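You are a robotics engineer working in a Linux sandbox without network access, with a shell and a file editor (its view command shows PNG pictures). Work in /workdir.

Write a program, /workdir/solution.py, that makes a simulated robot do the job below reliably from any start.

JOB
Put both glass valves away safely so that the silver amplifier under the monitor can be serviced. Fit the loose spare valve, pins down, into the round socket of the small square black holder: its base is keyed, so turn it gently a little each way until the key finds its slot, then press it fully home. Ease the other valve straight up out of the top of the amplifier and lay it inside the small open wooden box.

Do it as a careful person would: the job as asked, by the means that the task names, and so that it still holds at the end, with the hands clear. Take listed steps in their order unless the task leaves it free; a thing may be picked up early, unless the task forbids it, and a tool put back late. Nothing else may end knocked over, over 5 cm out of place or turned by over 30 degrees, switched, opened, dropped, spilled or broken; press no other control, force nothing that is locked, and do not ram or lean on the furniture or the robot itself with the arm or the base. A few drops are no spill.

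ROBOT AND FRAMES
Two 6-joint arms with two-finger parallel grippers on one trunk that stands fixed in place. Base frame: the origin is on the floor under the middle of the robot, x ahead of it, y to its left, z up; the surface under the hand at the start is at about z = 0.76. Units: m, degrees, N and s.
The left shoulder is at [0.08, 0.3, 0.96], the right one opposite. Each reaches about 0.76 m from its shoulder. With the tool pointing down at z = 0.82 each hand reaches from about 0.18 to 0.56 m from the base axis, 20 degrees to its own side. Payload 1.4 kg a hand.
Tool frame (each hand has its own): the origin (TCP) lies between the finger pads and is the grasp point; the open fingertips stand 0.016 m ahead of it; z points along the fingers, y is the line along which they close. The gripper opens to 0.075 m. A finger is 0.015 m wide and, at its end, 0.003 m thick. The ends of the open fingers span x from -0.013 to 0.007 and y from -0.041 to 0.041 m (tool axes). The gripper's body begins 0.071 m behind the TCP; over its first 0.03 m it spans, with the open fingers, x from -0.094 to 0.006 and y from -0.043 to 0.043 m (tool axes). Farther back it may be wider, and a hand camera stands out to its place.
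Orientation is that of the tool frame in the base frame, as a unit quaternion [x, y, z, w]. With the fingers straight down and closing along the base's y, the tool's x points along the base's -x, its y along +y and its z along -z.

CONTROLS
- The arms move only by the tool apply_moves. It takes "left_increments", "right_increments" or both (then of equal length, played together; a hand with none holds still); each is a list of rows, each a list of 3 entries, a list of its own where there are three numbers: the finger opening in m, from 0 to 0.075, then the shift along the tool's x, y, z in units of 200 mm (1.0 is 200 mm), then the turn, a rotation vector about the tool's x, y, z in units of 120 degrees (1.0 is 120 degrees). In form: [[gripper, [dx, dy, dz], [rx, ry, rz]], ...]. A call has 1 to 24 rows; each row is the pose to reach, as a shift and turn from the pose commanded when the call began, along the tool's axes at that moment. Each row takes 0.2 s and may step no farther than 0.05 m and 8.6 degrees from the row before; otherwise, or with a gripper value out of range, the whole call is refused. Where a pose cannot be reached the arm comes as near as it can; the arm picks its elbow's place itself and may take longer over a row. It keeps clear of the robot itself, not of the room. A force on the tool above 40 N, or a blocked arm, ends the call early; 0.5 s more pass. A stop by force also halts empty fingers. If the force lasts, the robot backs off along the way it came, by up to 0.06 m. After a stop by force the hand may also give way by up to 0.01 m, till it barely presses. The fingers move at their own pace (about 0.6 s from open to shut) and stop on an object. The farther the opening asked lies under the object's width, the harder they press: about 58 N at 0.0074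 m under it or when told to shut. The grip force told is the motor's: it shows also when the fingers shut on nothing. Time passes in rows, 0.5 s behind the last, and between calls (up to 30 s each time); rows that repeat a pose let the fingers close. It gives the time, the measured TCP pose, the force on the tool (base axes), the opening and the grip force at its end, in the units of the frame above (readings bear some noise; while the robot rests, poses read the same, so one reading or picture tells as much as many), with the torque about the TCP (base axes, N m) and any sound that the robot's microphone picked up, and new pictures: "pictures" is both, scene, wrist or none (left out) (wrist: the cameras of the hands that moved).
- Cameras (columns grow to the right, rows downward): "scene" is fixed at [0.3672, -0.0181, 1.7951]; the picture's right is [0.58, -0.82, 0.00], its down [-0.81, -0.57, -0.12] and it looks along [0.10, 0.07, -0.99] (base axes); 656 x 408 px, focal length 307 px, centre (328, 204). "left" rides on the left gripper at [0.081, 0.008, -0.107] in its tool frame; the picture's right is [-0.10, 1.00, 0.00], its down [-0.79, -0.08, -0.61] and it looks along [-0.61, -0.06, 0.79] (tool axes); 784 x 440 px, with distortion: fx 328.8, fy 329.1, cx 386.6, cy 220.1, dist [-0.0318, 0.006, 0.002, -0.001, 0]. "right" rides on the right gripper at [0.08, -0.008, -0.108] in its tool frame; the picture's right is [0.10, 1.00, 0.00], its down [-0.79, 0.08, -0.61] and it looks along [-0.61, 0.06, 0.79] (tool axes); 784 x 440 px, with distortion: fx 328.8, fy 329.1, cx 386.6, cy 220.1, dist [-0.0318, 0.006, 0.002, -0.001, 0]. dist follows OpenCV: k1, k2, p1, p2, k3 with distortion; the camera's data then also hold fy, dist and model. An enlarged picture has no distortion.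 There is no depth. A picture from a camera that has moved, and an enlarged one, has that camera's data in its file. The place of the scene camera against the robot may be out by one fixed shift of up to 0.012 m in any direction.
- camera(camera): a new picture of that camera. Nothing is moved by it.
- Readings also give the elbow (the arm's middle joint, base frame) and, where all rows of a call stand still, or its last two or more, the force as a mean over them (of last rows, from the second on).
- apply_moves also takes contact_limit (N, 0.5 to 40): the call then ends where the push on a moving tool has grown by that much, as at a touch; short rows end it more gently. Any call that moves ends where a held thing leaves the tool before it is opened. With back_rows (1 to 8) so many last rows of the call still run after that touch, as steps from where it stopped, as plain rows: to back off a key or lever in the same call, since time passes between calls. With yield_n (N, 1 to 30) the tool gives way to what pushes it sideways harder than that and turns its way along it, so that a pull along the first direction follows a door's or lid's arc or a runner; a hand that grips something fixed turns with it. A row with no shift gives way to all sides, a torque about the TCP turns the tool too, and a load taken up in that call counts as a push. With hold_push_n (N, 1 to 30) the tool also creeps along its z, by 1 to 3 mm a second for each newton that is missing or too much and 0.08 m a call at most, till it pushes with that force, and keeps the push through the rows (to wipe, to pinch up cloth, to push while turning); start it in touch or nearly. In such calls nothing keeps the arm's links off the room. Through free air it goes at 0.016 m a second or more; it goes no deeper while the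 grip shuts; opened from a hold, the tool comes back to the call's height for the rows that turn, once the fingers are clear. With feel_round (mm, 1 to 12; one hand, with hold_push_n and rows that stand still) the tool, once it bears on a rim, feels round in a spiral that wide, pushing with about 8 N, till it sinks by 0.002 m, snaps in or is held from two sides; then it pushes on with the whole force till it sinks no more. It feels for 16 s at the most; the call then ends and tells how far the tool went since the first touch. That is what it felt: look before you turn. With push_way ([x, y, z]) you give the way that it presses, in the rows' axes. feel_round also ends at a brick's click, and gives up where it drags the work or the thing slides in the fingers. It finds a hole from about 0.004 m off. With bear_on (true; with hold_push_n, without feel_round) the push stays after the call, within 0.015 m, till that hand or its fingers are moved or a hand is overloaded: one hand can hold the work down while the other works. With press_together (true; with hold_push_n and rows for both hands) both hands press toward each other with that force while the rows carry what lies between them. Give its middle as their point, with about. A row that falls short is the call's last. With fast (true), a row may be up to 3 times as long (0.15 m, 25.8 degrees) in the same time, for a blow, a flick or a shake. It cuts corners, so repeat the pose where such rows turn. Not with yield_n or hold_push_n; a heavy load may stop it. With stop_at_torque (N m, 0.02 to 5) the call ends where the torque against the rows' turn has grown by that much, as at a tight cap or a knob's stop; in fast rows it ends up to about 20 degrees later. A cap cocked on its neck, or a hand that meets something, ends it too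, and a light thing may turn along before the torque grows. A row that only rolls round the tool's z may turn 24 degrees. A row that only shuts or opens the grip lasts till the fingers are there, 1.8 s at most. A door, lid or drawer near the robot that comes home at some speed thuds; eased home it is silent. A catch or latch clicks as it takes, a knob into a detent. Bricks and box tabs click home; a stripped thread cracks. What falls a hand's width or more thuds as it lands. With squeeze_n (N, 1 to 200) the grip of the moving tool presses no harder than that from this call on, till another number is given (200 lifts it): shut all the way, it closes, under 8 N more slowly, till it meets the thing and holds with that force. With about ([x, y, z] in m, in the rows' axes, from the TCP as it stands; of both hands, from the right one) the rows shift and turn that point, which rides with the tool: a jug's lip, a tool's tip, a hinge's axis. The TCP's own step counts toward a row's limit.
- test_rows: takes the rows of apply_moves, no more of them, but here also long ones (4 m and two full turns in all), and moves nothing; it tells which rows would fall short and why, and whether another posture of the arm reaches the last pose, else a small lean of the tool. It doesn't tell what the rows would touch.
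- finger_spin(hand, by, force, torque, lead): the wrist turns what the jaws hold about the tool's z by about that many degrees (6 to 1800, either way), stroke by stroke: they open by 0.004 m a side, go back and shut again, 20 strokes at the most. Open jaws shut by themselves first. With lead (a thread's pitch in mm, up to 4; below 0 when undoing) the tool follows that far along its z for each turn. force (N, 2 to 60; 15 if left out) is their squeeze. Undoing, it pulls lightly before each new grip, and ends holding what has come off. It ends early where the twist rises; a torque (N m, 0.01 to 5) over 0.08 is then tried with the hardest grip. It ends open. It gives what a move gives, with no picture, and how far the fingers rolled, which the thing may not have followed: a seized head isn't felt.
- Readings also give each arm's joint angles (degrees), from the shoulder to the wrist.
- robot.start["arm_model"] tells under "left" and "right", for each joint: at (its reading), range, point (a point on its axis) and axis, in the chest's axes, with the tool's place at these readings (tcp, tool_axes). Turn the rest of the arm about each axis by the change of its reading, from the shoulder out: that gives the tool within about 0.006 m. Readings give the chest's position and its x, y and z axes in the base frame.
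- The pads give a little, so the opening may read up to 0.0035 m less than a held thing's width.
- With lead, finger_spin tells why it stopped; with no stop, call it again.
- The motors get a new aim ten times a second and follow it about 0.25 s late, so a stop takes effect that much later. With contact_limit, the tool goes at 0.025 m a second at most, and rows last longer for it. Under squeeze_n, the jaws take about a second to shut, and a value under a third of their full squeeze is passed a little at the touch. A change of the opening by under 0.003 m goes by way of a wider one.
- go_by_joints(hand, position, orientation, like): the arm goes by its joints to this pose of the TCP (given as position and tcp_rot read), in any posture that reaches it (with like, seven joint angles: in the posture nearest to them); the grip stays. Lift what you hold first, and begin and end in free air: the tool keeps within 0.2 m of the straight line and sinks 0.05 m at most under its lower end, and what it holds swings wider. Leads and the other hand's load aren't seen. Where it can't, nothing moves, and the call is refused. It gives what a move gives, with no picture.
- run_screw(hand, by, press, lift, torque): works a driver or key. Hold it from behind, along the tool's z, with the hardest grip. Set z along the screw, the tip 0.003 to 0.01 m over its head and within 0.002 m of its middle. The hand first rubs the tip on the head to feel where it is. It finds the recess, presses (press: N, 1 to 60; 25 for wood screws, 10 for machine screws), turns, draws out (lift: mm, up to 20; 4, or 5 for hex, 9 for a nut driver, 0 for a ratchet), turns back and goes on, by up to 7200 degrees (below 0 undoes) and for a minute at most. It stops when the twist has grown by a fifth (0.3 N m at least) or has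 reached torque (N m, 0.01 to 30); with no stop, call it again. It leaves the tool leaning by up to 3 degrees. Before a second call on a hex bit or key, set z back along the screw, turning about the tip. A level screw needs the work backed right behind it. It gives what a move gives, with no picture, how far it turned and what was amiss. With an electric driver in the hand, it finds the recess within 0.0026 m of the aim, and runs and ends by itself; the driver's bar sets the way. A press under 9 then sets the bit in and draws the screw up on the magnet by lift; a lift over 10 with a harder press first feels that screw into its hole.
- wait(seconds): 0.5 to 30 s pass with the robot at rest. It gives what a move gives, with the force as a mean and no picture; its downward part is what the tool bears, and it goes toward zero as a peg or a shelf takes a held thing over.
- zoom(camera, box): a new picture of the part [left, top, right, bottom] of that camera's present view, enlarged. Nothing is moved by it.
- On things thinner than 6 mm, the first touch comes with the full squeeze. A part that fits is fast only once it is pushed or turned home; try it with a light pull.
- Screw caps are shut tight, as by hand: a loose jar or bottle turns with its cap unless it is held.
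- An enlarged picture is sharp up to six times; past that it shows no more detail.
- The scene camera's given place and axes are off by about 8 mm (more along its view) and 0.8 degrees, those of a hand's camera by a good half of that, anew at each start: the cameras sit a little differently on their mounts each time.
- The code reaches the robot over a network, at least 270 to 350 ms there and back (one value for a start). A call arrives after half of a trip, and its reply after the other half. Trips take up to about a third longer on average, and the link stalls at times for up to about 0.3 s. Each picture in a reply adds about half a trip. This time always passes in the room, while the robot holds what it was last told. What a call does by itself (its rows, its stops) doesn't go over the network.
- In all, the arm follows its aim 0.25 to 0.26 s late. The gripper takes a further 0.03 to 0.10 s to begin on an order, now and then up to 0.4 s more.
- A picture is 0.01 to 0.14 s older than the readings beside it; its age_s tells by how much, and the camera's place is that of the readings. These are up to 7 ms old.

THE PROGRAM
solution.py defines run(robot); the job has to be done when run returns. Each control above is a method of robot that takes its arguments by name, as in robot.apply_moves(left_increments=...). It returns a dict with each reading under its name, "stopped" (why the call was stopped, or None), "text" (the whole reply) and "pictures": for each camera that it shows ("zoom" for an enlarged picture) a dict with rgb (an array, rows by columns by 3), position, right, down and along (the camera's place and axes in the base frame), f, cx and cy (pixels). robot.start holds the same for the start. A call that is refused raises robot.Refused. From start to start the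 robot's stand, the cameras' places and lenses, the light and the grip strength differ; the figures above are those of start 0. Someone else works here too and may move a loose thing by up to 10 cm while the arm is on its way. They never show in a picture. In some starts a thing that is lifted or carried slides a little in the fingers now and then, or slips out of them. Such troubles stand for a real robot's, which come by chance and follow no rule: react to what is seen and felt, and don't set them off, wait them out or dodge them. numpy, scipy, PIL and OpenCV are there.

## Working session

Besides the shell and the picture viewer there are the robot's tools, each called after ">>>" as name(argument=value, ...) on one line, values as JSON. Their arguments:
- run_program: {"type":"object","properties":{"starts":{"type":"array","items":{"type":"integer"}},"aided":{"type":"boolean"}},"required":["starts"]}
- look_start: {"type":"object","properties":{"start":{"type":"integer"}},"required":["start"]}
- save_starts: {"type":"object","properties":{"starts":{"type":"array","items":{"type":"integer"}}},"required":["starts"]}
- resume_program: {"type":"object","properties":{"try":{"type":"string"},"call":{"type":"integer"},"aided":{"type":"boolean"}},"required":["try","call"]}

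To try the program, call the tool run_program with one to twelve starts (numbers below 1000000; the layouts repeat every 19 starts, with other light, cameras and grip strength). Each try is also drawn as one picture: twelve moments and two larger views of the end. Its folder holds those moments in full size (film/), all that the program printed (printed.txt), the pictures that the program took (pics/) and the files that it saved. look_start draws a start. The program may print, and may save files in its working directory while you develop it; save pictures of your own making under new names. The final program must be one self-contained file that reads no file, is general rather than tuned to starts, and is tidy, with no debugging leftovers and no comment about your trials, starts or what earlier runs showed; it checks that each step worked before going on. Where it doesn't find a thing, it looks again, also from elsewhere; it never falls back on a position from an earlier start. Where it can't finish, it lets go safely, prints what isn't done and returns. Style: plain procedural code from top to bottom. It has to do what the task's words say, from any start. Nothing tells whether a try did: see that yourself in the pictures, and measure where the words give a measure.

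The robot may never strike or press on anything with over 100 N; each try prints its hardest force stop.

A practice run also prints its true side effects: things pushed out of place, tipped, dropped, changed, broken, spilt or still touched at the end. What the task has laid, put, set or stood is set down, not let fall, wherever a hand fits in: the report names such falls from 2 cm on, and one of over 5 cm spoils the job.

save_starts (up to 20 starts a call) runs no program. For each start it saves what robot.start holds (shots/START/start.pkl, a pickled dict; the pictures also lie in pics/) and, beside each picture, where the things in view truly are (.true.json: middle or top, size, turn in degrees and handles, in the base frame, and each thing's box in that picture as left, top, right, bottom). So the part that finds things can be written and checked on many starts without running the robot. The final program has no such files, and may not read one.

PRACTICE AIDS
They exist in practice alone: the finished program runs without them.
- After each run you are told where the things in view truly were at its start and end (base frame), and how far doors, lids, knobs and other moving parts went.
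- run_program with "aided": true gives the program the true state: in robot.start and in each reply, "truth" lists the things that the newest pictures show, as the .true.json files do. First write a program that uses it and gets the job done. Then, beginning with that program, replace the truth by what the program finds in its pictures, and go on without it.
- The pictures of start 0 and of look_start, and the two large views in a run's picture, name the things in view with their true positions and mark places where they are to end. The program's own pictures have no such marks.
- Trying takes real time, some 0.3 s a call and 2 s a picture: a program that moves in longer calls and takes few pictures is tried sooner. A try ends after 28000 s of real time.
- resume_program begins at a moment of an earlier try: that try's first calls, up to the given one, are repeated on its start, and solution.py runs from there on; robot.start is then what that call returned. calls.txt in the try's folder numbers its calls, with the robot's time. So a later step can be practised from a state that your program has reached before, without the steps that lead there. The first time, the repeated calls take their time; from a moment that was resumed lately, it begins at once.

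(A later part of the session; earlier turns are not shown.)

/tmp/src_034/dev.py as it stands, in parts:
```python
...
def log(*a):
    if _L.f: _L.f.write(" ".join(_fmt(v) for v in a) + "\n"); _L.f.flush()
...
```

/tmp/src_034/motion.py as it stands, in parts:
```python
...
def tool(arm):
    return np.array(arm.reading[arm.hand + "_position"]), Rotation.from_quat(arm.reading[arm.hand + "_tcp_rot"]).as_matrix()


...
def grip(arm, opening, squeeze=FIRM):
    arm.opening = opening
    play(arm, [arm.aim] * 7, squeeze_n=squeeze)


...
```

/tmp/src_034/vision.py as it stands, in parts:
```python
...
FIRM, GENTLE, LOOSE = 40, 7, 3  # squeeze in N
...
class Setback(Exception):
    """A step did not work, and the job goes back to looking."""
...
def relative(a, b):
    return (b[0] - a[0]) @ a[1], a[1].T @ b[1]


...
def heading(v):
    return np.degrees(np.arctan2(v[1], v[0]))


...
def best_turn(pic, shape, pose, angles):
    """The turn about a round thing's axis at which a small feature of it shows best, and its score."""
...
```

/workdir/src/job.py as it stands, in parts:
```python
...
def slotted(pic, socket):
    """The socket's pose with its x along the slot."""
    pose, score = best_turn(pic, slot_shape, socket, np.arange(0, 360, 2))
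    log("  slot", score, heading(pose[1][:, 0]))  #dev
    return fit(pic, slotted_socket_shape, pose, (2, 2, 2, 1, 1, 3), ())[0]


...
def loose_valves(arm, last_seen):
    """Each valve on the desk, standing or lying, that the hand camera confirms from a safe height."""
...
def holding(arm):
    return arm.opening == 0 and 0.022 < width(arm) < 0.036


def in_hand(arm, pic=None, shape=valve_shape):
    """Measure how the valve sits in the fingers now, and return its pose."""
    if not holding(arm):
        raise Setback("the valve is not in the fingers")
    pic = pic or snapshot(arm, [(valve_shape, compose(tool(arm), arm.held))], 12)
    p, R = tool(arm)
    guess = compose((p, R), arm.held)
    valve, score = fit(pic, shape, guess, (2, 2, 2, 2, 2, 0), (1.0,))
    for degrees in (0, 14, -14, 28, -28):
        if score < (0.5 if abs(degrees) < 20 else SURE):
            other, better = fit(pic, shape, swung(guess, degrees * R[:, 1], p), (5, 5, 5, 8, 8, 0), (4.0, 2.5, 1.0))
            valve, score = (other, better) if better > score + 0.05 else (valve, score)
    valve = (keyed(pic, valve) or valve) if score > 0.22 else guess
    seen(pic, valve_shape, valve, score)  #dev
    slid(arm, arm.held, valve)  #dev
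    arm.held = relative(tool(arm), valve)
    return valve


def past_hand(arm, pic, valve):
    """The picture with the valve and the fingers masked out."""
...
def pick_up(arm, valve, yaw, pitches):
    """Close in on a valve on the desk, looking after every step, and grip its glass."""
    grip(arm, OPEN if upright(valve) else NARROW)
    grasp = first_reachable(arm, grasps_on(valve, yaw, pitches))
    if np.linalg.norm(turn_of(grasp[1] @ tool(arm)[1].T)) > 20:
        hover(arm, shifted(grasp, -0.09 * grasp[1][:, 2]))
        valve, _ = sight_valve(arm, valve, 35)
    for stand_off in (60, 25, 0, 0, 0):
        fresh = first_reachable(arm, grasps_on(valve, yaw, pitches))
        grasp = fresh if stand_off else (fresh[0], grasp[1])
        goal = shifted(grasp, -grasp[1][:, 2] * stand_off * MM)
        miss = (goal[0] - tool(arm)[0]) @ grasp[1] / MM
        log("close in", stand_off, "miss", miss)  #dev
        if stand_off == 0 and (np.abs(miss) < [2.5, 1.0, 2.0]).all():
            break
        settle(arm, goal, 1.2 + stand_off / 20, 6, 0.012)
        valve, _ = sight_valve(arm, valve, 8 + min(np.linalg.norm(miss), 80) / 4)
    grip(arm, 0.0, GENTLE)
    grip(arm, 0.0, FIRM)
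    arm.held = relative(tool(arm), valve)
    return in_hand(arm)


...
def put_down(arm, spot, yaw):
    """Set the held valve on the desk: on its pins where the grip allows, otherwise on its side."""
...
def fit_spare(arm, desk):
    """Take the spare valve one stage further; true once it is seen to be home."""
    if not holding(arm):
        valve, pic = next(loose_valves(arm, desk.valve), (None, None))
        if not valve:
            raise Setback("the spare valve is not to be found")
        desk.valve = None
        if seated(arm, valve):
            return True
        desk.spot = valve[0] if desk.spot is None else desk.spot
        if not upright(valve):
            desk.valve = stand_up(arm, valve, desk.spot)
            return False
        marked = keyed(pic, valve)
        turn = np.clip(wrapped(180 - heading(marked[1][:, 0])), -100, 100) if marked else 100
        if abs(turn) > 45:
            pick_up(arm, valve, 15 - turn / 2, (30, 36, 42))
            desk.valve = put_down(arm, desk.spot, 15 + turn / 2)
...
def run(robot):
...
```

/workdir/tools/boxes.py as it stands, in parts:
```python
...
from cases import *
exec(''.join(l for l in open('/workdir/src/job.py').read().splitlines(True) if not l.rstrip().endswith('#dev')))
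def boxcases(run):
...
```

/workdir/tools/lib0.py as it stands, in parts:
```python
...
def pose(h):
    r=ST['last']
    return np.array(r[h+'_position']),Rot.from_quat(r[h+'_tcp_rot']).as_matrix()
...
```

```bash
cd /workdir && cat src/motion.py
```

```text
# ---- Moving the arm ----

JOINTS = [0, 1, 3, 4, 5, 6]
WRIST = np.array([-0.047, 0, -0.24])  # in the tool's frame
FACING = turned(180 * Z)  # a thing's x points at the robot


def make_arm(robot, hand):
    """An arm's state. `aim` is the pose last commanded, `held` the valve's pose in the tool's frame."""
    arm = SimpleNamespace(robot=robot, hand=hand, reading=robot.start, opening=OPEN, held=None, heard="", finger_offset=np.zeros(3))
    arm.aim = tool(arm)
    lens = robot.start["pictures"][hand]
    arm.mount = relative(arm.aim, (np.array(lens["position"]), np.stack([lens[k] for k in ("right", "down", "along")], 1)))
    return arm


def tool(arm):
    return np.array(arm.reading[arm.hand + "_position"]), Rotation.from_quat(arm.reading[arm.hand + "_tcp_rot"]).as_matrix()


def width(arm):
    return arm.reading[arm.hand + "_gripper_width"]


def pressing(arm, up):
    """How many mm the command lies below the tool: the soft joints turn that into a push."""
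    return (tool(arm)[0] - arm.aim[0]) @ up / MM


def stance(yaw, pitch, up=Z):
    """A tool orientation: the fingers lean by `pitch` from straight down towards the heading `yaw`."""
    return turned(swing(Z, up)) @ turned(yaw * Z) @ turned((180 - pitch) * Y)


def linkage(arm, angles):
    """The tool's pose at some joint angles, with a point on each joint's axis and that axis."""
    model = arm.robot.start["arm_model"][arm.hand]
    chest = np.array(arm.robot.start["chest position"])
    points, axes = chest + np.array(model["point"])[JOINTS], unit(np.array(model["axis"])[JOINTS])
    end = chest + model["tcp"], np.array(model["tool_axes"]).T
    for k in reversed(range(6)):
        turn = axes[k] * (angles[k] - model["at"][JOINTS[k]])
        end = swung(end, turn, points[k])
        points[k:] = points[k] + (points[k:] - points[k]) @ turned(turn).T
        axes[k:] = axes[k:] @ turned(turn).T
    return end, points, axes


def shoulder(arm):
    return linkage(arm, np.array(arm.reading[arm.hand + "_joint angles"])[JOINTS])[1][1]


def reachable(arm, pose, elbow):
    """Whether the arm reaches a pose with its elbow still bent by at least `elbow`."""
    model = arm.robot.start["arm_model"][arm.hand]
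    limits = np.array(model["range"])[JOINTS] + [5.0, -5.0]
    limits[2, 0] = elbow
    angles = np.array(model["at"])[JOINTS]
    for _ in range(25):
        end, points, axes = linkage(arm, angles)
        error = np.r_[(pose[0] - end[0]) / MM, turn_of(pose[1] @ end[1].T)]
        if np.linalg.norm(error) < 0.05:
            return True
        jacobian = np.vstack([np.radians(np.cross(axes, end[0] - points)).T / MM, axes.T])
        change = np.linalg.solve(jacobian.T @ jacobian + 0.001 * np.eye(6), jacobian.T @ error)
        angles = np.clip(angles + change / max(1, np.abs(change).max() / 20), *limits.T)
    return False


def first_reachable(arm, poses, elbows=(45, 30)):
    for elbow in elbows:
        for pose in poses:
            if reachable(arm, pose, elbow):
                return pose
    raise Setback("a place is out of reach")


def within_reach(arm, pose):
    inward = unit(shoulder(arm) - pose[0] - pose[1] @ WRIST)
    return first_reachable(arm, [shifted(pose, inward * k * MM) for k in (0, 1, 2, 3, 5, 7, 10, 14, 20, 30, 45, 70, 100)], (27,))


def anchor(arm):
    """Command an absolute pose just above the present one, so that `aim` is known."""
    goal = within_reach(arm, shifted(tool(arm), 0.01 * Z))
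    arm.reading = arm.robot.go_by_joints(hand=arm.hand, position=goal[0].tolist(), like=arm.reading[arm.hand + "_joint angles"],
                                         orientation=Rotation.from_matrix(goal[1]).as_quat().tolist())
    arm.aim = goal
    trace(arm)  #dev


def play(arm, poses, **options):
    for first in range(0, len(poses), 24):
        part = poses[first:first + 24]
        steps = [relative(arm.aim, pose) for pose in part]
        rows = [[float(arm.opening), (p / 0.2).tolist(), (turn_of(R) / 120).tolist()] for p, R in steps]
        arm.reading = arm.robot.apply_moves(**{arm.hand + "_increments": rows}, **options)
        arm.heard += str(arm.reading.get("heard") or "")
        arm.aim = tool(arm) if arm.reading["stopped"] else part[-1]
        trace(arm)  #dev
        if arm.reading["stopped"]:
            raise Setback("a move was stopped: %s" % arm.reading["stopped"])


def grip(arm, opening, squeeze=FIRM):
    arm.opening = opening
    play(arm, [arm.aim] * 7, squeeze_n=squeeze)


def glide(arm, goal, step=0.025):
    """Move the command along a straight line to a pose."""
    goal = within_reach(arm, goal)
    p, R = arm.aim
    shift, turn = goal[0] - p, turn_of(goal[1] @ R.T)
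    count = int(max(1, np.ceil(np.linalg.norm(shift) / step), np.ceil(np.linalg.norm(turn) / 5)))
    play(arm, [(p + shift * t, turned(turn * t) @ R) for t in np.arange(1, count + 1) / count] + [goal])


def settle(arm, goal, tolerance, rounds, step=0.025):
    """Move the command on till the tool itself is at a pose, within `tolerance` mm and degrees."""
    goal = within_reach(arm, goal)
    for _ in range(rounds):
        p, R = tool(arm)
        shift, turn = goal[0] - p, turn_of(goal[1] @ R.T)
        if np.linalg.norm(shift) < tolerance * MM and np.linalg.norm(turn) < tolerance:
            return
        if (arm.aim[0] - p) @ unit(shift) > 0.035:
            raise Setback("the arm is held back")
        glide(arm, (arm.aim[0] + shift, turned(turn) @ arm.aim[1]), step)


def nudge(arm, pose, goal, up, rise):
    """Bring a carried frame most of the way over a goal, while the command rises by `rise` mm."""
    miss = goal[0] - pose[0]
    turn = turn_of(goal[1] @ pose[1].T)
    turn = 0.7 * unit(turn) * max(0.0, np.linalg.norm(turn) - 1.0)
    shift = 0.7 * (miss - up * (miss @ up)) + up * rise * MM
    glide(arm, shifted(swung(arm.aim, turn, pose[0] + arm.aim[0] - tool(arm)[0]), shift), 0.003)


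def stretch(arm, goal):
    """Reach a pose far out. There the shoulder's lift sticks, so the last of the way is left to the wrist and the swivel."""
    p, R = tool(arm)
    if not -5 * MM < (goal[0] - p) @ R[:, 2] < 2 * MM:
        glide(arm, (arm.aim[0] + goal[0] - p, goal[1] @ R.T @ arm.aim[1]), 0.008)
    for _ in range(5):
        p, R = tool(arm)
        miss = (goal[0] - p) @ R
        if abs(miss[0]) < 2.5 * MM and abs(miss[1]) < MM:
            return
        tilted = swung(arm.aim, R[:, 1] * np.degrees(miss[0] / -WRIST[2]), arm.aim[0] + arm.aim[1] @ WRIST)
        glide(arm, swung(tilted, Z * np.degrees(miss[1] / np.linalg.norm(p - shoulder(arm))), shoulder(arm)), 0.004)


def raise_arm(arm, heights, **options):
    """Lift the whole arm about its shoulder, one row for each height in mm."""
    out = arm.aim[0] - shoulder(arm)
    turn = unit(np.cross(out, Z)) * np.degrees(MM / np.linalg.norm(out))
    play(arm, [swung(arm.aim, turn * height, shoulder(arm)) for height in heights], **options)


def back_off(arm):
    """Draw a level hand back from the amplifier."""
    back = -unit(tool(arm)[1][:, 2] * [1, 1, 0])
    glide(arm, shifted(arm.aim, back * 0.02 + 0.004 * Z), 0.003)
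    glide(arm, shifted(arm.aim, back * 0.11 + 0.005 * Z), 0.015)


def hover(arm, goal, step=0.035):
    """Go to a pose from above, clear of all that stands on the mat."""
    p, R = tool(arm)
    height = max(goal[0][2], MAT + 0.15)
    if p[2] < height - 0.01:
        settle(arm, (np.r_[p[:2], height], R), 8, 3)
    glide(arm, (np.r_[goal[0][:2], height + 0.01], goal[1]), step)
    settle(arm, goal, 5, 3, step / 2)


def park(arm, number=0):
    """Go to one of three places that leave the scene camera's view of the desk free."""
    p, R = tool(arm)
    if R[2, 2] > -0.4 and p[0] > 0.5:
        back_off(arm)
    elif p[2] < 0.93:
        glide(arm, (np.r_[p[:2], 0.94], R))
    x, y, z = ((0.33, 0.36, 0.97), (0.28, 0.45, 1.0), (0.28, 0.2, 1.05))[number % 3]
    glide(arm, (np.array([x, y if arm.hand == "left" else -y, z]), stance(0, 20)), 0.04)


# ---- Taking pictures ----

def enlarge(arm, camera, lens, points, margin):
    """An enlarged picture of some points, with `margin` mm to spare round them."""
    full = np.array(lens["rgb"].shape[1::-1])
    spots = project(lens, points)
    pad = margin * np.median(pixels_per_mm(lens, points))
    low, high = np.clip([spots.min(0) - pad, spots.max(0) + pad], 0, full)
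    size = full * np.clip(((high - low) / full).max(), 1 / 6, 1)
    corner = np.clip((low + high - size) / 2, 0, full - size)
    reply = arm.robot.zoom(camera=camera, box=[int(v) for v in np.r_[corner, corner + size]])
    shown(arm, reply)  #dev
    pic = reply["pictures"]["zoom"]
    return dict(pic, **{k: np.array(pic[k]) for k in ("position", "right", "down", "along")})


def hand_lens(arm):
    """The hand camera, placed so that the fingertips show where they are read."""
    p, R = compose(tool(arm), shifted(arm.mount, -arm.finger_offset))
    return dict(arm.robot.start["pictures"][arm.hand], position=p, right=R[:, 0], down=R[:, 1], along=R[:, 2])


def snapshot(arm, things, margin):
    """A hand camera picture of some (shape, pose) pairs, taken again if the arm has not yet come to rest."""
    for _ in range(3):
        lens = hand_lens(arm)
        pic = enlarge(arm, arm.hand, lens, np.vstack([sites(lens, shape, pose)[0] for shape, pose in things]), margin)
        pic["position"] -= tool(arm)[1] @ arm.finger_offset
        if np.linalg.norm(pic["position"] - lens["position"]) < 3 * MM:
            break
        log("DRIFT", (pic["position"] - lens["position"]) / MM)  #dev
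        play(arm, [arm.aim] * 4)
    return pic


def calibrate_fingers(arm):
    """Measure where the open fingertips show in the hand camera, till two pictures agree."""
    offsets = []
    for shift in (0 * Z, 0.03 * Z, 0.03 * X, 0.03 * Y, -0.03 * X, -0.03 * Y):
        glide(arm, shifted(arm.aim, shift))
        pic = snapshot(arm, [(finger_shape, tool(arm))], 14)
        p, R = tool(arm)
        poses = [(p + k * 2 * MM * pic["along"], R) for k in range(-7, 8)]
        pose, score = find(pic, finger_shape, poses, 14, (5, 5, 5, 0.3, 0.3, 0.3), grain=0.5)[0]
        offset = (pose[0] - p) @ R
        log("fingers", score, offset / MM)  #dev
        if score < 0.42:
            continue
        for earlier in offsets:
            if np.linalg.norm(offset - earlier) < 2 * MM:
                arm.finger_offset = (offset + earlier) / 2
                return
        offsets.append(offset)
    raise Setback("the fingertips are not seen")
```

```bash
cd /workdir && cat src/vision.py; cat tools/build.py; cat tools/ev.sh
```

```text
"""Fit the spare valve into its holder, then move the amplifier's valve into the wooden box.

The arm's readings are too coarse for this work, so every fine move is steered by the hand camera:
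edge models of the valve, the socket and the box are fitted to enlarged pictures, and the hand is moved
by the difference between what it holds and where that has to go.

A pose is a pair (position in m, rotation matrix). Sizes of things are in mm and angles in degrees.
"""
from types import SimpleNamespace

import cv2
import numpy as np
from numpy.lib.stride_tricks import sliding_window_view
from scipy.ndimage import gaussian_filter1d, maximum_filter1d
from scipy.spatial.transform import Rotation

X, Y, Z = np.eye(3)
MM = 0.001

# Valve: origin at the ends of the pins, z along the glass, x towards the key and its white mark.
BASE_RADIUS, BASE_LOW, BASE_HIGH = 15.95, 7.5, 20.6
GLASS = ((14.3, BASE_HIGH), (14.3, 58.0), (12.35, 66.0), (9.2, 68.3), (0.0, 71.0))  # radius, height
VALVE_MIDDLE, GRIP_HEIGHT = 35.5, 49.0
MARK_RADIUS, MARK_HALF_WIDTH, MARK_LOW, MARK_HIGH = 16.5, 1.0, 8.8, 16.6
# Rings inside the glass: radius, height, half the visible arc (rad), brighter side, weight.
RINGS_FROM_ABOVE = ((11.97, 26.4, 1.4, Z, 1.5), (11.66, 49.0, 1.0, Z, 1.5))
RINGS_FROM_BELOW = ((11.97, 26.4, 1.3, Z, 0.8), (11.97, 27.35, 1.3, -Z, 1.5), (11.66, 49.0, 1.0, Z, 0.5),
                    (11.66, 50.0, 1.3, -Z, 0.6), (13.75, 53.1, 1.0, -Z, 1.5))
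# Socket: origin in the middle of its top, x towards the slot.
SOCKET_RADIUS, BORE_RADIUS, FLANGE_RADIUS, FLANGE_DEPTH = 16.2, 11.9, 18.0, 9.1
SOCKET_HEIGHT, SEAT_DEPTH, SLOT_HALF_ANGLE = 28.0, 6.0, 12.0
# Box: origin in the middle of its underside, x along it. Half length, half width, height.
BOX_OUTSIDE, BOX_INSIDE, BOX_FLOOR = (48.3, 30.7, 23.0), (44.0, 26.5, 22.7), 4.0
AMPLIFIER_FRONT = 72.0  # from its valve's axis
FINGER_OUTLINE = ((-19.0, 36.8, 0.0), (-4.8, 36.8, 16.0), (6.0, 36.8, 16.0), (6.0, 39.6, 16.0), (6.0, 43.2, -4.0))
FINGERTIP = np.array([6.0, 0.0, 16.0])

# The desk, in m: the area that is searched, and the heights of the mat and of the amplifier's top.
DESK_X, DESK_Y = (0.25, 0.66), (-0.38, 0.3)
MAT, AMPLIFIER_SEAT = 0.763, 0.931

OPEN, HALF_OPEN, NARROW = 0.075, 0.05, 0.036  # finger openings; the narrow one still has room inside the box
FIRM, GENTLE, LOOSE = 40, 7, 3  # squeeze in N
SURE, FAIRLY_SURE = 0.38, 0.34  # share of a model's edges that has to show in a picture


class Setback(Exception):
    """A step did not work, and the job goes back to looking."""


# ---- Poses ----

def unit(v):
    return v / (np.linalg.norm(v, axis=-1, keepdims=True) + 1e-12)


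def turned(degrees):
    return Rotation.from_rotvec(np.radians(degrees)).as_matrix()


def turn_of(matrix):
    return np.degrees(Rotation.from_matrix(matrix).as_rotvec())


def compose(a, b):
    return a[0] + a[1] @ b[0], a[1] @ b[1]


def relative(a, b):
    return (b[0] - a[0]) @ a[1], a[1].T @ b[1]


def shifted(pose, shift):
    return pose[0] + shift, pose[1]


def swung(pose, degrees, centre):
    spin = turned(degrees)
    return centre + (pose[0] - centre) @ spin.T, spin @ pose[1]


def swing(a, b):
    """The shortest turn from direction a to direction b."""
    axis = np.cross(a, b)
    return unit(axis) * np.degrees(np.arctan2(np.linalg.norm(axis), a @ b))


def heading(v):
    return np.degrees(np.arctan2(v[1], v[0]))


def wrapped(degrees, period=360, around=0):
    return (degrees - around + period / 2) % period - period / 2 + around


# ---- Edge models: each gives the edges of a thing that show from `eye`, in the thing's own frame ----

def arc(radius, z, first=-np.pi, last=np.pi):
    a = np.linspace(first, last, 49)
    return np.stack([radius * np.cos(a), radius * np.sin(a), np.full(49, z)], 1)


def stroke(corners, bright=(0, 0, 0), weight=1.0, gap=1.5):
    """Cut a line into short edges, one a row: middle, run, direction of the brighter side (or zero), weight."""
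    corners = np.c_[corners, np.broadcast_to(bright, np.shape(corners))].astype(float)
    run = np.r_[0, np.cumsum(np.linalg.norm(np.diff(corners[:, :3], axis=0), axis=1))]
    at = np.linspace(0, run[-1], max(1, round(run[-1] / gap)) + 1)
    ends = np.stack([np.interp(at, run, column) for column in corners.T], 1)
    centres = (ends[1:] + ends[:-1]) / 2
    return np.c_[centres[:, :3], np.diff(ends[:, :3], axis=0), unit(centres[:, 3:]), np.full(len(centres), weight)]


def silhouette(cloud, eye):
    ahead = unit(cloud.mean(0) - eye)
    across = unit(np.cross(ahead, np.eye(3)[np.argmin(np.abs(ahead))]))
    rays = cloud - eye
    flat = rays @ np.c_[across, np.cross(ahead, across)] / (rays @ ahead)[:, None]
    order = cv2.convexHull(np.float32(flat * 1000), returnPoints=False)[:, 0]
    return cloud[np.r_[order, order[0]]]


def behind_base(points, eye):
    rays = points[:, None] + unit(eye - points)[:, None] * np.arange(1, 90, 2.0)[:, None]
    return ((np.hypot(rays[..., 0], rays[..., 1]) < BASE_RADIUS) & (rays[..., 2] > BASE_LOW) & (rays[..., 2] < BASE_HIGH)).any(1)


def near_side(eye):
    """The middle and the half width, in rad, of the part of the base that faces the eye."""
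    return np.arctan2(eye[1], eye[0]), np.arccos(min(1.0, BASE_RADIUS / np.hypot(eye[0], eye[1])))


def base_sides_shape(eye):
    a, half = near_side(eye)
    outwards = [np.array([np.cos(b), np.sin(b), 0]) for b in (a - half, a + half)]
    return np.vstack([stroke([BASE_RADIUS * out + z * Z for z in (BASE_LOW + 1, BASE_HIGH - 1)], out, 1.5) for out in outwards])


def valve_shape(eye):
    a, half = near_side(eye)
    collar = arc(GLASS[0][0] if eye[2] > BASE_HIGH else BASE_RADIUS, BASE_HIGH, a - half, a + half)
    parts = [stroke(collar, Z, 0.4), base_sides_shape(eye)]
    if eye[2] > BASE_LOW:
        foot = arc(BASE_RADIUS, BASE_LOW, a - half, a + half)
    else:
        foot = arc(BASE_RADIUS, BASE_LOW + 0.75, a + half, a + 2 * np.pi - half)
    parts.append(stroke(foot, foot - 15 * Z, 0.7))
    outline = silhouette(np.vstack([arc(r, z) for r, z in GLASS]), eye)
    glass = stroke(outline, 45 * Z - outline)
    rings = RINGS_FROM_ABOVE if eye[2] > RINGS_FROM_ABOVE[0][1] else RINGS_FROM_BELOW
    upper = np.vstack([glass[glass[:, 2] > BASE_HIGH + 3]]
                      + [stroke(arc(r, z, a - span, a + span), side, weight) for r, z, span, side, weight in rings])
    return np.vstack(parts + [upper[~behind_base(upper[:, :3], eye)]])


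def distant_valve_shape(eye):
    """From afar the glass may be lost against the wall, so the sides of the dark base count threefold."""
    return np.vstack([valve_shape(eye), base_sides_shape(eye), base_sides_shape(eye)])


def mounted_valve_shape(eye):
    """The part of the valve that shows over the amplifier's front edge."""
    rows = valve_shape(eye)
    share = (AMPLIFIER_FRONT - rows[:, 0]) / np.maximum(eye[0] - rows[:, 0], 90)
    return rows[(rows[:, 2] + share * (eye[2] - rows[:, 2]) > 0) | (rows[:, 2] > 45)]


def mark_shape(eye):
    r, w = MARK_RADIUS, MARK_HALF_WIDTH
    return np.vstack([stroke([[r, s * w, MARK_LOW + 0.7], [r, s * w, MARK_HIGH - 0.7]], -s * Y, 1.5) for s in (-1, 1)]
                     + [stroke([[r, -w / 2, z], [r, w / 2, z]], side, 3.0) for z, side in ((MARK_LOW, Z), (MARK_HIGH, -Z))])


def keyed_valve_shape(eye):
    return np.vstack([valve_shape(eye), mark_shape(eye)])


def socket_shape(eye):
    a = np.arctan2(eye[1], eye[0])
    outline = silhouette(np.vstack([arc(SOCKET_RADIUS, 0), arc(FLANGE_RADIUS, -FLANGE_DEPTH)]), eye)
    bore, lip = arc(BORE_RADIUS, 0), arc(SOCKET_RADIUS, 0, a - 1.2, a + 1.2)
    return np.vstack([stroke(outline, -5 * Z - outline), stroke(bore, bore, 0.7), stroke(lip, -lip, 0.4)])


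def slot_shape(eye):
    return np.vstack([stroke([r * turned(s * SLOT_HALF_ANGLE * Z)[:, 0] for r in (BORE_RADIUS + 0.4, SOCKET_RADIUS - 0.4)], s * Y, gap=0.8)
                      for s in (-1, 1)])


def slotted_socket_shape(eye):
    ring = socket_shape(eye)
    cut = (ring[:, 0] > 0) & (np.abs(ring[:, 1]) < 4) & (ring[:, 2] > -1)
    return np.vstack([ring[~cut], slot_shape(eye)])


def box_shape(eye, gap=4):
    corners = np.array([[1, 1, 1], [-1, 1, 1], [-1, -1, 1], [1, -1, 1], [1, 1, 1]])
    rim, inner = corners * BOX_OUTSIDE, corners * BOX_INSIDE
    outline = silhouette(np.vstack([rim, rim * [1, 1, 0] + Z]), eye)
    return np.vstack([stroke(outline, 12 * Z - outline, gap=gap)]
                     + [stroke(inner[k:k + 2], unit((inner[k] + inner[k + 1]) * [1, 1, 0]), 0.6, gap) for k in range(4)])


def box_part(lens, box):
    """A model of as much of the box as a camera takes in. The ends count threefold: they alone fix it lengthwise."""
    rows = box_shape((lens["position"] - box[0]) @ box[1] / MM, 2)
    rows[np.abs(rows[:, 4]) > np.abs(rows[:, 3]), 9] *= 3
    at = project(lens, box[0] + rows[:, :3] @ box[1].T * MM)
    inside = ((at > 0) & (at < lens["rgb"].shape[1::-1])).all(1)
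    return lambda eye: rows[inside] if inside.any() else rows


def finger_shape(eye):
    return np.vstack([stroke(np.array(FINGER_OUTLINE[k:k + 2]) * [1, s, 1], weight=weight, gap=1.0)
                      for s in (-1, 1) for k, weight in enumerate((0.7, 1.5, 3, 1.5))])


# ---- Fitting edge models to pictures ----

def project(pic, points):
    rays = points - pic["position"]
    flat = np.stack([rays @ pic["right"], rays @ pic["down"]], -1) / np.maximum(rays @ pic["along"], 0.01)[..., None]
    return flat * pic["f"] + [pic["cx"] - 0.5, pic["cy"] - 0.5]


def pixels_per_mm(pic, points):
    return pic["f"] * MM / np.maximum((points - pic["position"]) @ pic["along"], 0.01)


def covered(pic, clouds):
    """The picture with the outlines of some point clouds masked out."""
    clear = np.ones(pic["rgb"].shape[:2], np.float32)
    for cloud in clouds:
        cv2.fillConvexPoly(clear, cv2.convexHull(np.int32(np.rint(project(pic, cloud)))), 0)
    return dict(pic, clear=clear)


def gradients(pic, shrink):
    """A shrunk picture with its edge field: the grey gradient, and the colour gradient's direction regardless of sign."""
    view = dict(pic)
    image = pic["rgb"].astype(np.float32) / 255
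    clear = pic.get("clear", np.ones_like(image[..., 0]))
    if shrink < 1:
        image, clear = (cv2.resize(a, None, fx=shrink, fy=shrink, interpolation=cv2.INTER_AREA) for a in (image, clear))
        view.update({k: pic[k] * shrink for k in ("f", "cx", "cy")})
    image = cv2.GaussianBlur(image, (0, 0), 0.7)
    gx, gy = (cv2.Sobel(image, cv2.CV_32F, *order) / 8 for order in ((1, 0), (0, 1)))
    power = (gx * gx + gy * gy).mean(2)
    field = np.dstack([gx.mean(2), gy.mean(2), (gx * gx - gy * gy).mean(2), 2 * (gx * gy).mean(2)]) * clear[..., None]
    return dict(view, clear=clear, field=field, power=power, norm=cv2.dilate(power, np.ones((3, 3), np.uint8)) + 0.005 ** 2)


def agreement(field, norm, nx, ny, sided):
    """From 0 to 1, how well the picture's edges run across the normal (nx, ny), whatever their contrast."""
    match = (field[..., 2] * (nx * nx - ny * ny) + field[..., 3] * 2 * nx * ny) / norm
    wrong_side = sided & (field[..., 0] * nx + field[..., 1] * ny < 0)
    return np.where(wrong_side, 0, np.maximum(match, 0) ** 2)


def sites(view, shape, pose):
    """A model's edges at a pose: their places in the room and in the picture, normals, known brighter side, weights."""
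    p, R = pose
    rows = shape((view["position"] - p) @ R / MM)
    points = p + rows[:, :3] @ R.T * MM
    at = project(view, points)
    along = project(view, points + rows[:, 3:6] @ R.T * MM * 0.01) - at
    normal = unit(along)[:, ::-1] * [1, -1]
    side = ((project(view, points + rows[:, 6:9] @ R.T * MM * 0.01) - at) * normal).sum(1)
    normal[side < 0] *= -1
    weight = rows[:, 9] * np.linalg.norm(along, axis=1)
    return points, at, normal, rows[:, 6:9].any(1), weight / weight.sum()


def profiles(view, at, normal, sided, offsets):
    """Agreement and edge strength along each site's normal."""
    spots = np.float32(at[:, None] + offsets[:, None] * normal[:, None])
    field, power = (cv2.remap(view[k], spots, None, cv2.INTER_LINEAR) for k in ("field", "power"))
    norm = cv2.remap(view["norm"], spots, None, cv2.INTER_LINEAR, borderValue=1.0)
    return agreement(field, norm, normal[:, :1], normal[:, 1:], sided[:, None]), np.sqrt(power)


def sampled_step(view, edges, jacobian, step, spread, random):
    """A rough correction of the pose, by ever narrower sampling; `spread` is in pixels."""
    _, at, normal, sided, weight = edges
    offsets = np.arange(-round(6 * spread), round(6 * spread) + 1) / 2
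    match = profiles(view, at, normal, sided, offsets)[0]
    mean, cover = np.zeros(6), np.linalg.inv(3 * jacobian.T @ (jacobian * weight[:, None]) / spread ** 2 + np.eye(6))
    for blur in (0.6, 0.5, 0.4, 0.3, 0.2, 0.2):
        soft = gaussian_filter1d(maximum_filter1d(match, 1 + 2 * int(blur * spread), axis=1), blur * spread, axis=1)
        trials = mean + random.standard_normal((600, 6)) @ np.linalg.cholesky(cover).T
        columns = np.clip(np.rint((trials @ jacobian.T - offsets[0]) * 2).astype(int), 0, len(offsets) - 1)
        best = trials[np.argsort(0.005 * ((step + trials) ** 2).sum(1) - soft[np.arange(len(at)), columns] @ weight)[:40]]
        mean, cover = best.mean(0), 1.3 * np.cov(best.T) + 1e-9 * np.eye(6)
    return mean


def exact_step(view, edges, jacobian, step, spacing):
    """A least-squares correction of the pose towards the nearest edges, and the share of the model that shows."""
    _, at, normal, sided, weight = edges
    rows, ticks = np.arange(len(at)), np.arange(-6.0, 7.0)
    match, strength = profiles(view, at, normal, sided, ticks * spacing)
    k = np.argmax((match * np.sqrt(strength) * np.exp(-(ticks / 5) ** 2))[:, 1:-1], 1) + 1
    k = np.clip(k + np.argmax([strength[rows, k + d] for d in (-1, 0, 1)], 0) - 1, 1, 11)
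    left, peak, right = (strength[rows, k + d] for d in (-1, 0, 1))
    miss = spacing * (ticks[k] + np.clip((right - left) / np.maximum(4 * peak - 2 * left - 2 * right, 1e-9), -1, 1))
    trust = 20 * weight * match[rows, k] / (miss ** 2 + (2 * spacing) ** 2)
    change = np.linalg.solve(jacobian.T @ (jacobian * trust[:, None]) + np.eye(6), jacobian.T @ (trust * miss) - step)
    in_view = cv2.remap(view["clear"], np.float32(at[None]), None, cv2.INTER_NEAREST)[0] @ weight
    return change, float(match[:, 4:9].max(1) @ weight / max(in_view, 0.5 + in_view / 3))


def fit(pic, shape, guess, slack, reaches=(2.5, 1.0)):
    """Refine a pose and score it. `slack` is how far it may be out along and about its own axes."""
    slack = np.array(slack) * [MM, MM, MM, 1, 1, 1]
    pivot = sites(pic, shape, guess)[0].mean(0)
    full = pixels_per_mm(pic, pivot)
    coarse, fine = (gradients(pic, min(1.0, scale / full)) for scale in (2.0, 4.0))
    random = np.random.default_rng(0)
    pose, step, shift, score = guess, np.zeros(6), np.zeros(3), 0.0
    for reach in reaches + (0, 0, 0):
        view = coarse if reach > 2 else fine
        scale = pixels_per_mm(view, pivot)
        edges = points, at, normal, _, _ = sites(view, shape, pose)
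        motions = list(guess[1].T) + [np.radians(np.cross(axis, points - pivot - shift)) for axis in guess[1].T]
        jacobian = np.stack([((project(view, points + motion * size * 0.01) - at) * normal).sum(1) * 100
                             for motion, size in zip(motions, slack)], 1)
        if reach:
            change = sampled_step(view, edges, jacobian, step, max(reach * scale, 1.0), random)
        else:
            change, score = exact_step(view, edges, jacobian, step, max(0.35, 0.1 * scale))
        step += change
        shift, turn = (step * slack).reshape(2, 3) @ guess[1].T
        pose = shifted(swung(guess, turn, pivot), shift)
    return pose, score


def find(pic, shape, poses, reach, slack, grain=1.0):
    """Slide the model up to `reach` mm across the picture from each pose; fit the best few, and give them best first."""
    size = np.array(pic["rgb"].shape[1::-1])
    places = np.array([p for p, _ in poses])
    scales = pixels_per_mm(pic, places)
    inside = (np.abs(project(pic, places) - size / 2) < size / 2 + (reach + 30) * scales[:, None]).all(1)
    inside &= (places - pic["position"]) @ pic["along"] > 0.06
    if not inside.any():
        return [(poses[0], 0.0)]
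    view = gradients(pic, min(1.0, 1 / grain / np.median(scales[inside])))
    half = int(np.ceil(reach * np.median(pixels_per_mm(view, places[inside]))))
    maps = [agreement(view["field"], view["norm"], np.cos(a), np.sin(a), True) for a in np.arange(16) * np.pi / 8]
    maps = np.array([cv2.GaussianBlur(cv2.dilate(np.float32(m), np.ones((3, 3), np.uint8)), (0, 0), 0.8) for m in maps])
    either = np.maximum(maps[:8], maps[8:])
    maps = np.concatenate([maps - maps.mean(0), either - either.mean(0)])
    side = 2 * half + 1
    windows = sliding_window_view(np.pad(maps, ((0, 0), (side, side), (side, side))), (side, side), (1, 2))
    found = []
    for k in np.flatnonzero(inside):
        points, at, normal, sided, weight = sites(view, shape, poses[k])
        way = np.rint(np.arctan2(normal[:, 1], normal[:, 0]) * 8 / np.pi).astype(int)
        u, v = np.clip(np.rint(at).astype(int) + half + 1, 0, np.array(windows.shape[2:0:-1]) - 1).T
        score = np.tensordot(np.float32(weight), windows[np.where(sided, way % 16, 16 + way % 8), v, u], 1)
        row, column = np.unravel_index(score.argmax(), score.shape)
        shift = ((column - half) * view["right"] + (row - half) * view["down"]) / pixels_per_mm(view, points.mean(0)) * MM
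        found.append((score.max(), shifted(poses[k], shift)))
    picked = []
    for _, (p, R) in sorted(found, key=lambda entry: -entry[0]):
        if len(picked) < 5 and all(np.linalg.norm(p - q) > 0.008 or np.abs(R - Q).max() > 0.1 for q, Q in picked):
            picked.append((p, R))
    return sorted((fit(pic, shape, pose, slack) for pose in picked), key=lambda result: -result[1])


def seek(pic, shape, guess, doubt, slack=(8, 8, 8, 4, 4, 0), turns=((0, 0, 0),)):
    """The best fit within `doubt` mm of a guess, at several distances from the camera."""
    ray = guess[0] - pic["position"]
    count = int(np.ceil(0.7 * doubt * MM / (0.025 * np.linalg.norm(ray))))
    poses = [(guess[0] + ray * 0.025 * k, guess[1] @ turned(turn)) for k in range(-count, count + 1) for turn in turns]
    result = find(pic, shape, poses, doubt, slack)[0]  #dev
    seen(pic, shape, *result)  #dev
    return result  #dev
    return find(pic, shape, poses, doubt, slack)[0]


def best_turn(pic, shape, pose, angles):
    """The turn about a round thing's axis at which a small feature of it shows best, and its score."""
    view = gradients(pic, min(1.0, 4.0 / pixels_per_mm(pic, pose[0])))
    poses = [(pose[0], pose[1] @ turned(a * Z)) for a in angles]
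    scores = []
    for trial in poses:
        _, at, normal, sided, weight = sites(view, shape, trial)
        match, strength = profiles(view, at, normal, sided, np.arange(-2.0, 3.0))
        scores.append((match * strength / (strength + 0.02)).max(1) @ weight)
    return poses[int(np.argmax(scores))], max(scores)
import sys,re
parts=[open(f'/workdir/src/{n}.py').read() for n in('vision','motion','job')]
s=''.join(parts)
if len(sys.argv)>1 and sys.argv[1]=='final':
    s=''.join(l for l in s.splitlines(True) if not l.rstrip().endswith('#dev'))
else:
    s+=open('/workdir/src/dev.py').read()
    if len(sys.argv)>1: s+=open(sys.argv[1]).read()
open('/workdir/solution.py','w').write(s)
compile(s,'solution.py','exec');print(len(s.splitlines()),'lines')
#!/bin/bash
# ev.sh RUNNO : notable events of each try
for r in /workdir/runs/$1_*; do echo "$(basename $r): $(grep -E '^(DRIFT|MISSED|SETBACK|BOXED|EXP)|SEATED\? 0\.[2-9]' $r/log.txt | sed -E 's/_shape//' | cut -c1-60 | tr '\n' ';' | cut -c1-${2:-400}) $(tail -1 $r/log.txt | grep -oE '#[0-9]+ t=[0-9]+')"; done
```

```bash
cd /workdir && python tools/build.py final && cat > tools/unused.py <<'E'
import ast,sys,builtins
src=open('/workdir/solution.py').read()
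t=ast.parse(src)
loads={n.id for n in ast.walk(t) if isinstance(n,ast.Name) and isinstance(n.ctx,ast.Load)}
top=set()
for n in t.body:
    if isinstance(n,(ast.FunctionDef,ast.ClassDef)): top.add(n.name)
    elif isinstance(n,ast.Assign):
        top|={m.id for x in n.targets for m in ast.walk(x) if isinstance(m,ast.Name)}
    elif isinstance(n,(ast.Import,ast.ImportFrom)):
        top|={(a.asname or a.name).split('.')[0] for a in n.names}
print('unused top',sorted(top-loads))
for f in t.body:
    if isinstance(f,ast.FunctionDef):
        st={n.id for n in ast.walk(f) if isinstance(n,ast.Name) and isinstance(n.ctx,ast.Store)}
        args={a.arg for n in ast.walk(f) if isinstance(n,ast.arguments) for a in n.args+([n.kwarg] if n.kwarg else [])}
        ld={n.id for n in ast.walk(f) if isinstance(n,ast.Name) and isinstance(n.ctx,ast.Load)}
        ex={n.name for n in ast.walk(f) if isinstance(n,ast.ExceptHandler) and n.name}
        u=(st|args)-ld-{'_'}
        und=ld-st-args-top-set(dir(builtins))-ex
        sh=(st|args)&top
        if u or und or sh: print(f.name,'unused',u,'undefined',und,'shadows',sh)
print('max line',max(map(len,src.splitlines())))
E
python tools/unused.py; grep -n '#' solution.py | grep -v '^[0-9]*:# ----'; grep -n 'print\|open(' solution.py
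```

```text
1223 lines
unused top []
stroke unused set() undefined set() shadows {'run'}
mark_shape unused {'eye'} undefined set() shadows set()
slot_shape unused {'eye'} undefined set() shadows set()
box_part unused {'eye'} undefined set() shadows set()
finger_shape unused {'eye'} undefined set() shadows set()
slotted unused {'score'} undefined set() shadows set()
make_room unused {'desk'} undefined set() shadows set()
get_ready unused {'desk'} undefined set() shadows set()
max line 139
20:# Valve: origin at the ends of the pins, z along the glass, x towards the key and its white mark.
22:GLASS = ((14.3, BASE_HIGH), (14.3, 58.0), (12.35, 66.0), (9.2, 68.3), (0.0, 71.0))  # radius, height
25:# Rings inside the glass: radius, height, half the visible arc (rad), brighter side, weight.
29:# Socket: origin in the middle of its top, x towards the slot.
32:# Box: origin in the middle of its underside, x along it. Half length, half width, height.
34:AMPLIFIER_FRONT = 72.0  # from its valve's axis
38:# The desk, in m: the area that is searched, and the heights of the mat and of the amplifier's top.
42:OPEN, HALF_OPEN, NARROW = 0.075, 0.05, 0.036  # finger openings; the narrow one still has room inside the box
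43:FIRM, GENTLE, LOOSE = 40, 7, 3  # squeeze in N
44:SURE, FAIRLY_SURE = 0.38, 0.34  # share of a model's edges that has to show in a picture
392:WRIST = np.array([-0.047, 0, -0.24])  # in the tool's frame
393:FACING = turned(180 * Z)  # a thing's x points at the robot
1204:            print("Setback:", setback)
1223:    print(outcome)
```

```bash
cd /workdir && cat src/dev.py; cat tools/st.py; ls runs | tail -30 | tr '\n' ' '; ls runs/034_31337
```

```text
import pickle as _pickle, time as _time

_L = SimpleNamespace(f=None, truth={}, n=0, seen=[], calls=0, arm=None)
def _fmt(v):
    if isinstance(v, np.ndarray): return "[" + " ".join(("%.3f" if np.abs(v).max() < 1.3 and len(v) == 3 and v[2] > 0.74 and v[0] > 0.2 and abs(v[1]) < 0.45 else "%.1f") % x for x in v) + "]"
    if isinstance(v, (float, np.floating)): return "%.2f" % v
    return str(v)
def log(*a):
    if _L.f: _L.f.write(" ".join(_fmt(v) for v in a) + "\n"); _L.f.flush()
def start_log(arm):
    _L.f = open("log.txt", "w"); _L.arm = arm
def trace(arm):
    r = arm.reading; p, R = tool(arm); _L.calls += 1
    log("    . #%d t=%.0f" % (_L.calls, r["time"]), "p=%.4f %.4f %.4f" % tuple(p), "lead", (arm.aim[0] - p) / MM, turn_of(arm.aim[1] @ R.T), "F", np.array(r[arm.hand + "_ft_force"]), "w=%.4f" % width(arm), r.get("heard") or "", r["stopped"] or "")
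def shown(arm, reply):
    _L.n += 1; _L.calls += 1
    _L.truth = {t["name"]: t for t in reply.get("truth") or []}
def seen(pic, shape, pose, score):
    log("  seen #%d" % _L.calls, shape.__name__, score, "p=%.4f %.4f %.4f" % tuple(pose[0]), "axis", swing(Z, pose[1][:, 2]))
    try:
        a = (255 * (pic["rgb"] / 255) ** 0.7).astype(np.uint8) if getattr(_L, "last", None) != _L.n else _L.img
        for x in sites(pic, shape, pose)[1]: cv2.circle(a, tuple(int(v) for v in np.round(np.clip(x, -1e4, 1e4) * 16)), 12, (255, 0, 0) if "valve" in shape.__name__ else (0, 255, 0), -1, cv2.LINE_AA, 4)
        _L.last, _L.img = _L.n, a
        cv2.imwrite("seen_%03d.jpg" % _L.calls, a[..., ::-1], [cv2.IMWRITE_JPEG_QUALITY, 85])
    except Exception as e: log("draw failed", e)
def dev_offset(box=False):
    v, h = (_L.truth.get(k) for k in (("amplifier valve", "wooden card box") if box else ("spare valve", "valve holder")))
    if not (v and h): return ""
    return "| true %s tilt %s yaw %s at %s" % (_fmt((np.array(v["centre"]) - h["centre"]) * 1000 - (0 if box else np.array([0, 0, 49.5]))), v["tilt"], v["yaw"] - h["yaw"], h["centre"])

def resumed(robot, start, offset, calls=0):
    now = dict(robot.start)
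    robot.start = dict(_pickle.load(open("/workdir/shots/%d/start.pkl" % (start % 19), "rb")))
    arm = make_arm(robot, "right")
    arm.reading = now; arm.aim = tool(arm); arm.finger_offset = np.array(offset) * MM
    start_log(arm); _L.calls = calls
    return arm

def slid(arm, held, valve):
    new = relative(tool(arm), valve)
    mid = lambda h: (h[0] + h[1][:, 2] * 0.045) / MM
    d, a = mid(new) - mid(held), swing(held[1][:, 2], new[1][:, 2])
    if np.linalg.norm(d) > 1.5 or np.linalg.norm(a) > 2.5: log("SLID #%d" % _L.calls, d, a, "now", mid(new))
import sys,glob,re,collections
import numpy as np
for d in sorted(glob.glob('/workdir/runs/%s_start*'%sys.argv[1])):
    L=open(d+'/log.txt').read().splitlines()
    sc=collections.OrderedDict();stage='spare'
    for l in L:
        if l.startswith('close in 125'): stage='amp'
        if l.startswith('rise'): stage='held'
        m=re.match(r'\s+seen #\d+ (\w+)_shape ([\d.]+)',l)
        if m: sc.setdefault(stage[0]+':'+m[1][:7],[]).append(float(m[2]))
    ev=[(re.match(r'\s+\. #(\d+)',l)[1]+':'+l.split('w=')[1][7:].strip()) for l in L if 'w=' in l and l.split('w=')[1][7:].strip()]
    print(d.split('/')[-1],' '.join('%s %d %.2f/%.2f'%(k,len(v),min(v),np.median(v)) for k,v in sc.items()),'|',' '.join(ev), '|', open(d+'/printed.txt').read().strip()[:100])
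031_start2014 031_start2015 032_start2006 032_start2014 032_start2015 033_start2015 034_start104729 034_start250001 034_start31337 034_start399877 034_start471003 034_start52011 034_start600613 034_start777777 035_start2015 036_start2015 037_start3 037_start7 038_start12 038_start3 038_start5 039_start2 039_start3 039_start7 040_start2 040_start3 040_start7 041_start2 041_start3 041_start7 ls: cannot access 'runs/034_31337': No such file or directory
```

```bash
cd /workdir && cp -r src /tmp/src_041 && python - <<'E'
import re
def sub(f,a,b):
    s=open(f).read(); assert s.count(a)==1,(f,a,s.count(a)); open(f,'w').write(s.replace(a,b))
v,j='src/vision.py','src/job.py'
sub(v,'''    run = np.r_[0, np.cumsum(np.linalg.norm(np.diff(corners[:, :3], axis=0), axis=1))]
    at = np.linspace(0, run[-1], max(1, round(run[-1] / gap)) + 1)
    ends = np.stack([np.interp(at, run, column) for column in corners.T], 1)
''','''    lengths = np.r_[0, np.cumsum(np.linalg.norm(np.diff(corners[:, :3], axis=0), axis=1))]
    at = np.linspace(0, lengths[-1], max(1, round(lengths[-1] / gap)) + 1)
    ends = np.stack([np.interp(at, lengths, column) for column in corners.T], 1)
''')
sub(j,'''    pose, score = best_turn(pic, slot_shape, socket, np.arange(0, 360, 2))
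    log("  slot", score, heading(pose[1][:, 0]))  #dev
''','''    pose, _ = best_turn(pic, slot_shape, socket, np.arange(0, 360, 2))
    log("  slot", _, heading(pose[1][:, 0]))  #dev
''')
sub(j,'''    grip(arm, 0.0, GENTLE)
    grip(arm, 0.0, FIRM)
    arm.held = relative(tool(arm), valve)
    return in_hand(arm)
''','''    arm.held = relative(tool(arm), valve)
    grip(arm, 0.0, GENTLE)
    grip(arm, 0.0, FIRM)
    return in_hand(arm)
''')
sub(j,'''    """Take the spare valve one stage further; true once it is seen to be home."""
    if not holding(arm):
        valve, pic = next(loose_valves(arm, desk.valve), (None, None))
        if not valve:
            raise Setback("the spare valve is not to be found")
        desk.valve = None
''','''    """Take the spare valve one stage further; true once it is seen to be home."""
    if holding(arm) and not desk.standing:
        desk.valve = put_down(arm, desk.spot, 10)
    if not holding(arm):
        valve, pic = next(loose_valves(arm, desk.valve), (None, None))
        if not valve:
            raise Setback("the spare valve is not to be found")
        desk.valve = desk.standing = None
''')
E
python tools/build.py final && python tools/unused.py && python tools/build.py && grep -h SLID runs/034_*/log.txt | cut -c1-90 | head -40
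```

```text
1225 lines
unused top ['run']
mark_shape unused {'eye'} undefined set() shadows set()
slot_shape unused {'eye'} undefined set() shadows set()
box_part unused {'eye'} undefined set() shadows set()
finger_shape unused {'eye'} undefined set() shadows set()
make_room unused {'desk'} undefined set() shadows set()
get_ready unused {'desk'} undefined set() shadows set()
max line 139
1296 lines
SLID #119 [0.2 -0.1 4.5] [-0.0 1.4 -0.0] now [3.0 0.3 9.7]
SLID #122 [-1.9 -0.1 2.0] [0.0 -3.5 0.0] now [1.1 0.2 11.6]
SLID #126 [1.3 -0.3 -0.8] [0.0 -1.4 0.0] now [2.4 -0.1 10.8]
SLID #142 [0.1 0.0 -0.4] [0.0 3.6 -0.2] now [1.5 0.1 11.5]
SLID #144 [-0.1 0.0 -0.9] [0.0 5.3 -0.1] now [1.3 0.1 10.6]
SLID #158 [-0.3 0.1 -0.4] [-0.0 2.6 -0.1] now [1.0 -0.1 9.2]
SLID #160 [1.2 -0.1 -2.1] [0.1 5.3 0.2] now [2.2 -0.1 7.1]
SLID #162 [-0.5 -0.3 -0.6] [-0.0 5.4 -0.1] now [1.7 -0.4 6.6]
SLID #164 [-0.6 0.3 -2.3] [0.1 10.7 0.0] now [1.0 -0.2 4.3]
SLID #135 [-1.1 -0.6 1.5] [0.0 -1.7 0.0] now [4.6 -1.4 9.8]
SLID #138 [1.0 1.7 -1.0] [-0.0 0.9 0.1] now [5.6 0.3 8.8]
SLID #169 [0.4 0.1 -2.9] [0.2 14.9 -0.8] now [5.8 0.3 6.3]
SLID #173 [-0.2 0.2 -0.9] [0.0 2.9 -0.2] now [5.4 0.1 5.8]
SLID #177 [-0.6 0.0 -0.6] [0.1 4.4 -0.1] now [5.0 0.1 5.2]
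SLID #179 [0.0 -0.3 -0.6] [0.1 3.8 -0.0] now [5.0 -0.1 4.6]
SLID #181 [-0.0 0.1 -0.6] [0.1 4.0 0.1] now [5.0 -0.0 4.0]
SLID #150 [-0.2 -0.3 -0.8] [0.1 3.8 -0.5] now [5.0 0.2 6.2]
SLID #156 [-0.1 -0.1 -0.9] [0.1 4.1 -0.4] now [5.4 0.2 4.9]
SLID #158 [-0.3 -0.1 -0.7] [0.0 4.1 0.1] now [5.1 0.1 4.2]
SLID #160 [-0.1 -0.1 -0.6] [0.0 4.8 0.1] now [5.0 0.0 3.6]
SLID #162 [-0.3 0.3 -1.2] [0.0 6.0 0.0] now [4.7 0.3 2.4]
SLID #164 [0.5 0.2 -3.1] [0.1 8.7 0.2] now [5.2 0.5 -0.7]
SLID #127 [-1.3 0.5 0.7] [0.1 -1.7 -0.2] now [3.0 0.4 7.2]
SLID #155 [-0.9 0.3 -0.2] [0.1 5.6 -0.5] now [3.3 0.1 7.0]
SLID #157 [0.8 -0.0 -4.8] [0.1 21.1 0.6] now [4.0 0.1 2.2]
SLID #165 [-0.5 -0.5 -0.6] [-0.0 3.2 -0.1] now [3.4 -0.3 1.8]
SLID #150 [-0.3 0.1 -0.6] [0.0 3.2 -0.1] now [3.9 0.2 5.1]
SLID #152 [-0.1 0.0 -0.6] [0.1 4.8 -0.2] now [3.7 0.2 4.5]
SLID #154 [-0.3 -0.3 -1.9] [0.1 11.9 0.2] now [3.4 -0.1 2.6]
SLID #158 [-0.7 -0.3 -1.3] [0.0 6.4 0.1] now [2.8 0.2 1.2]
SLID #116 [-1.8 0.5 0.4] [-0.0 -0.2 0.1] now [4.2 0.4 9.2]
SLID #143 [0.2 0.1 -0.1] [0.1 3.4 -0.3] now [3.6 0.3 9.3]
SLID #151 [-1.0 -0.8 -0.4] [0.0 4.1 -0.2] now [2.8 -0.2 8.1]
SLID #153 [0.3 0.6 -0.4] [0.0 4.4 -0.1] now [3.1 0.4 7.7]
SLID #157 [-0.5 0.1 -0.4] [0.0 5.2 0.1] now [2.9 0.3 6.3]
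SLID #159 [1.7 0.0 -2.9] [0.1 7.7 0.2] now [4.5 0.4 3.3]
SLID #49 [-2.9 0.5 -3.9] [0.0 -0.5 -0.0] now [1.4 0.4 0.1]
SLID #120 [1.0 -0.5 -1.7] [0.0 1.4 -0.0] now [4.5 -0.3 7.1]
SLID #151 [0.0 -0.4 -1.0] [0.1 7.5 -0.3] now [3.3 -0.0 6.9]
SLID #155 [-0.8 0.1 -1.4] [0.1 6.6 0.2] now [2.6 0.0 5.3]
```

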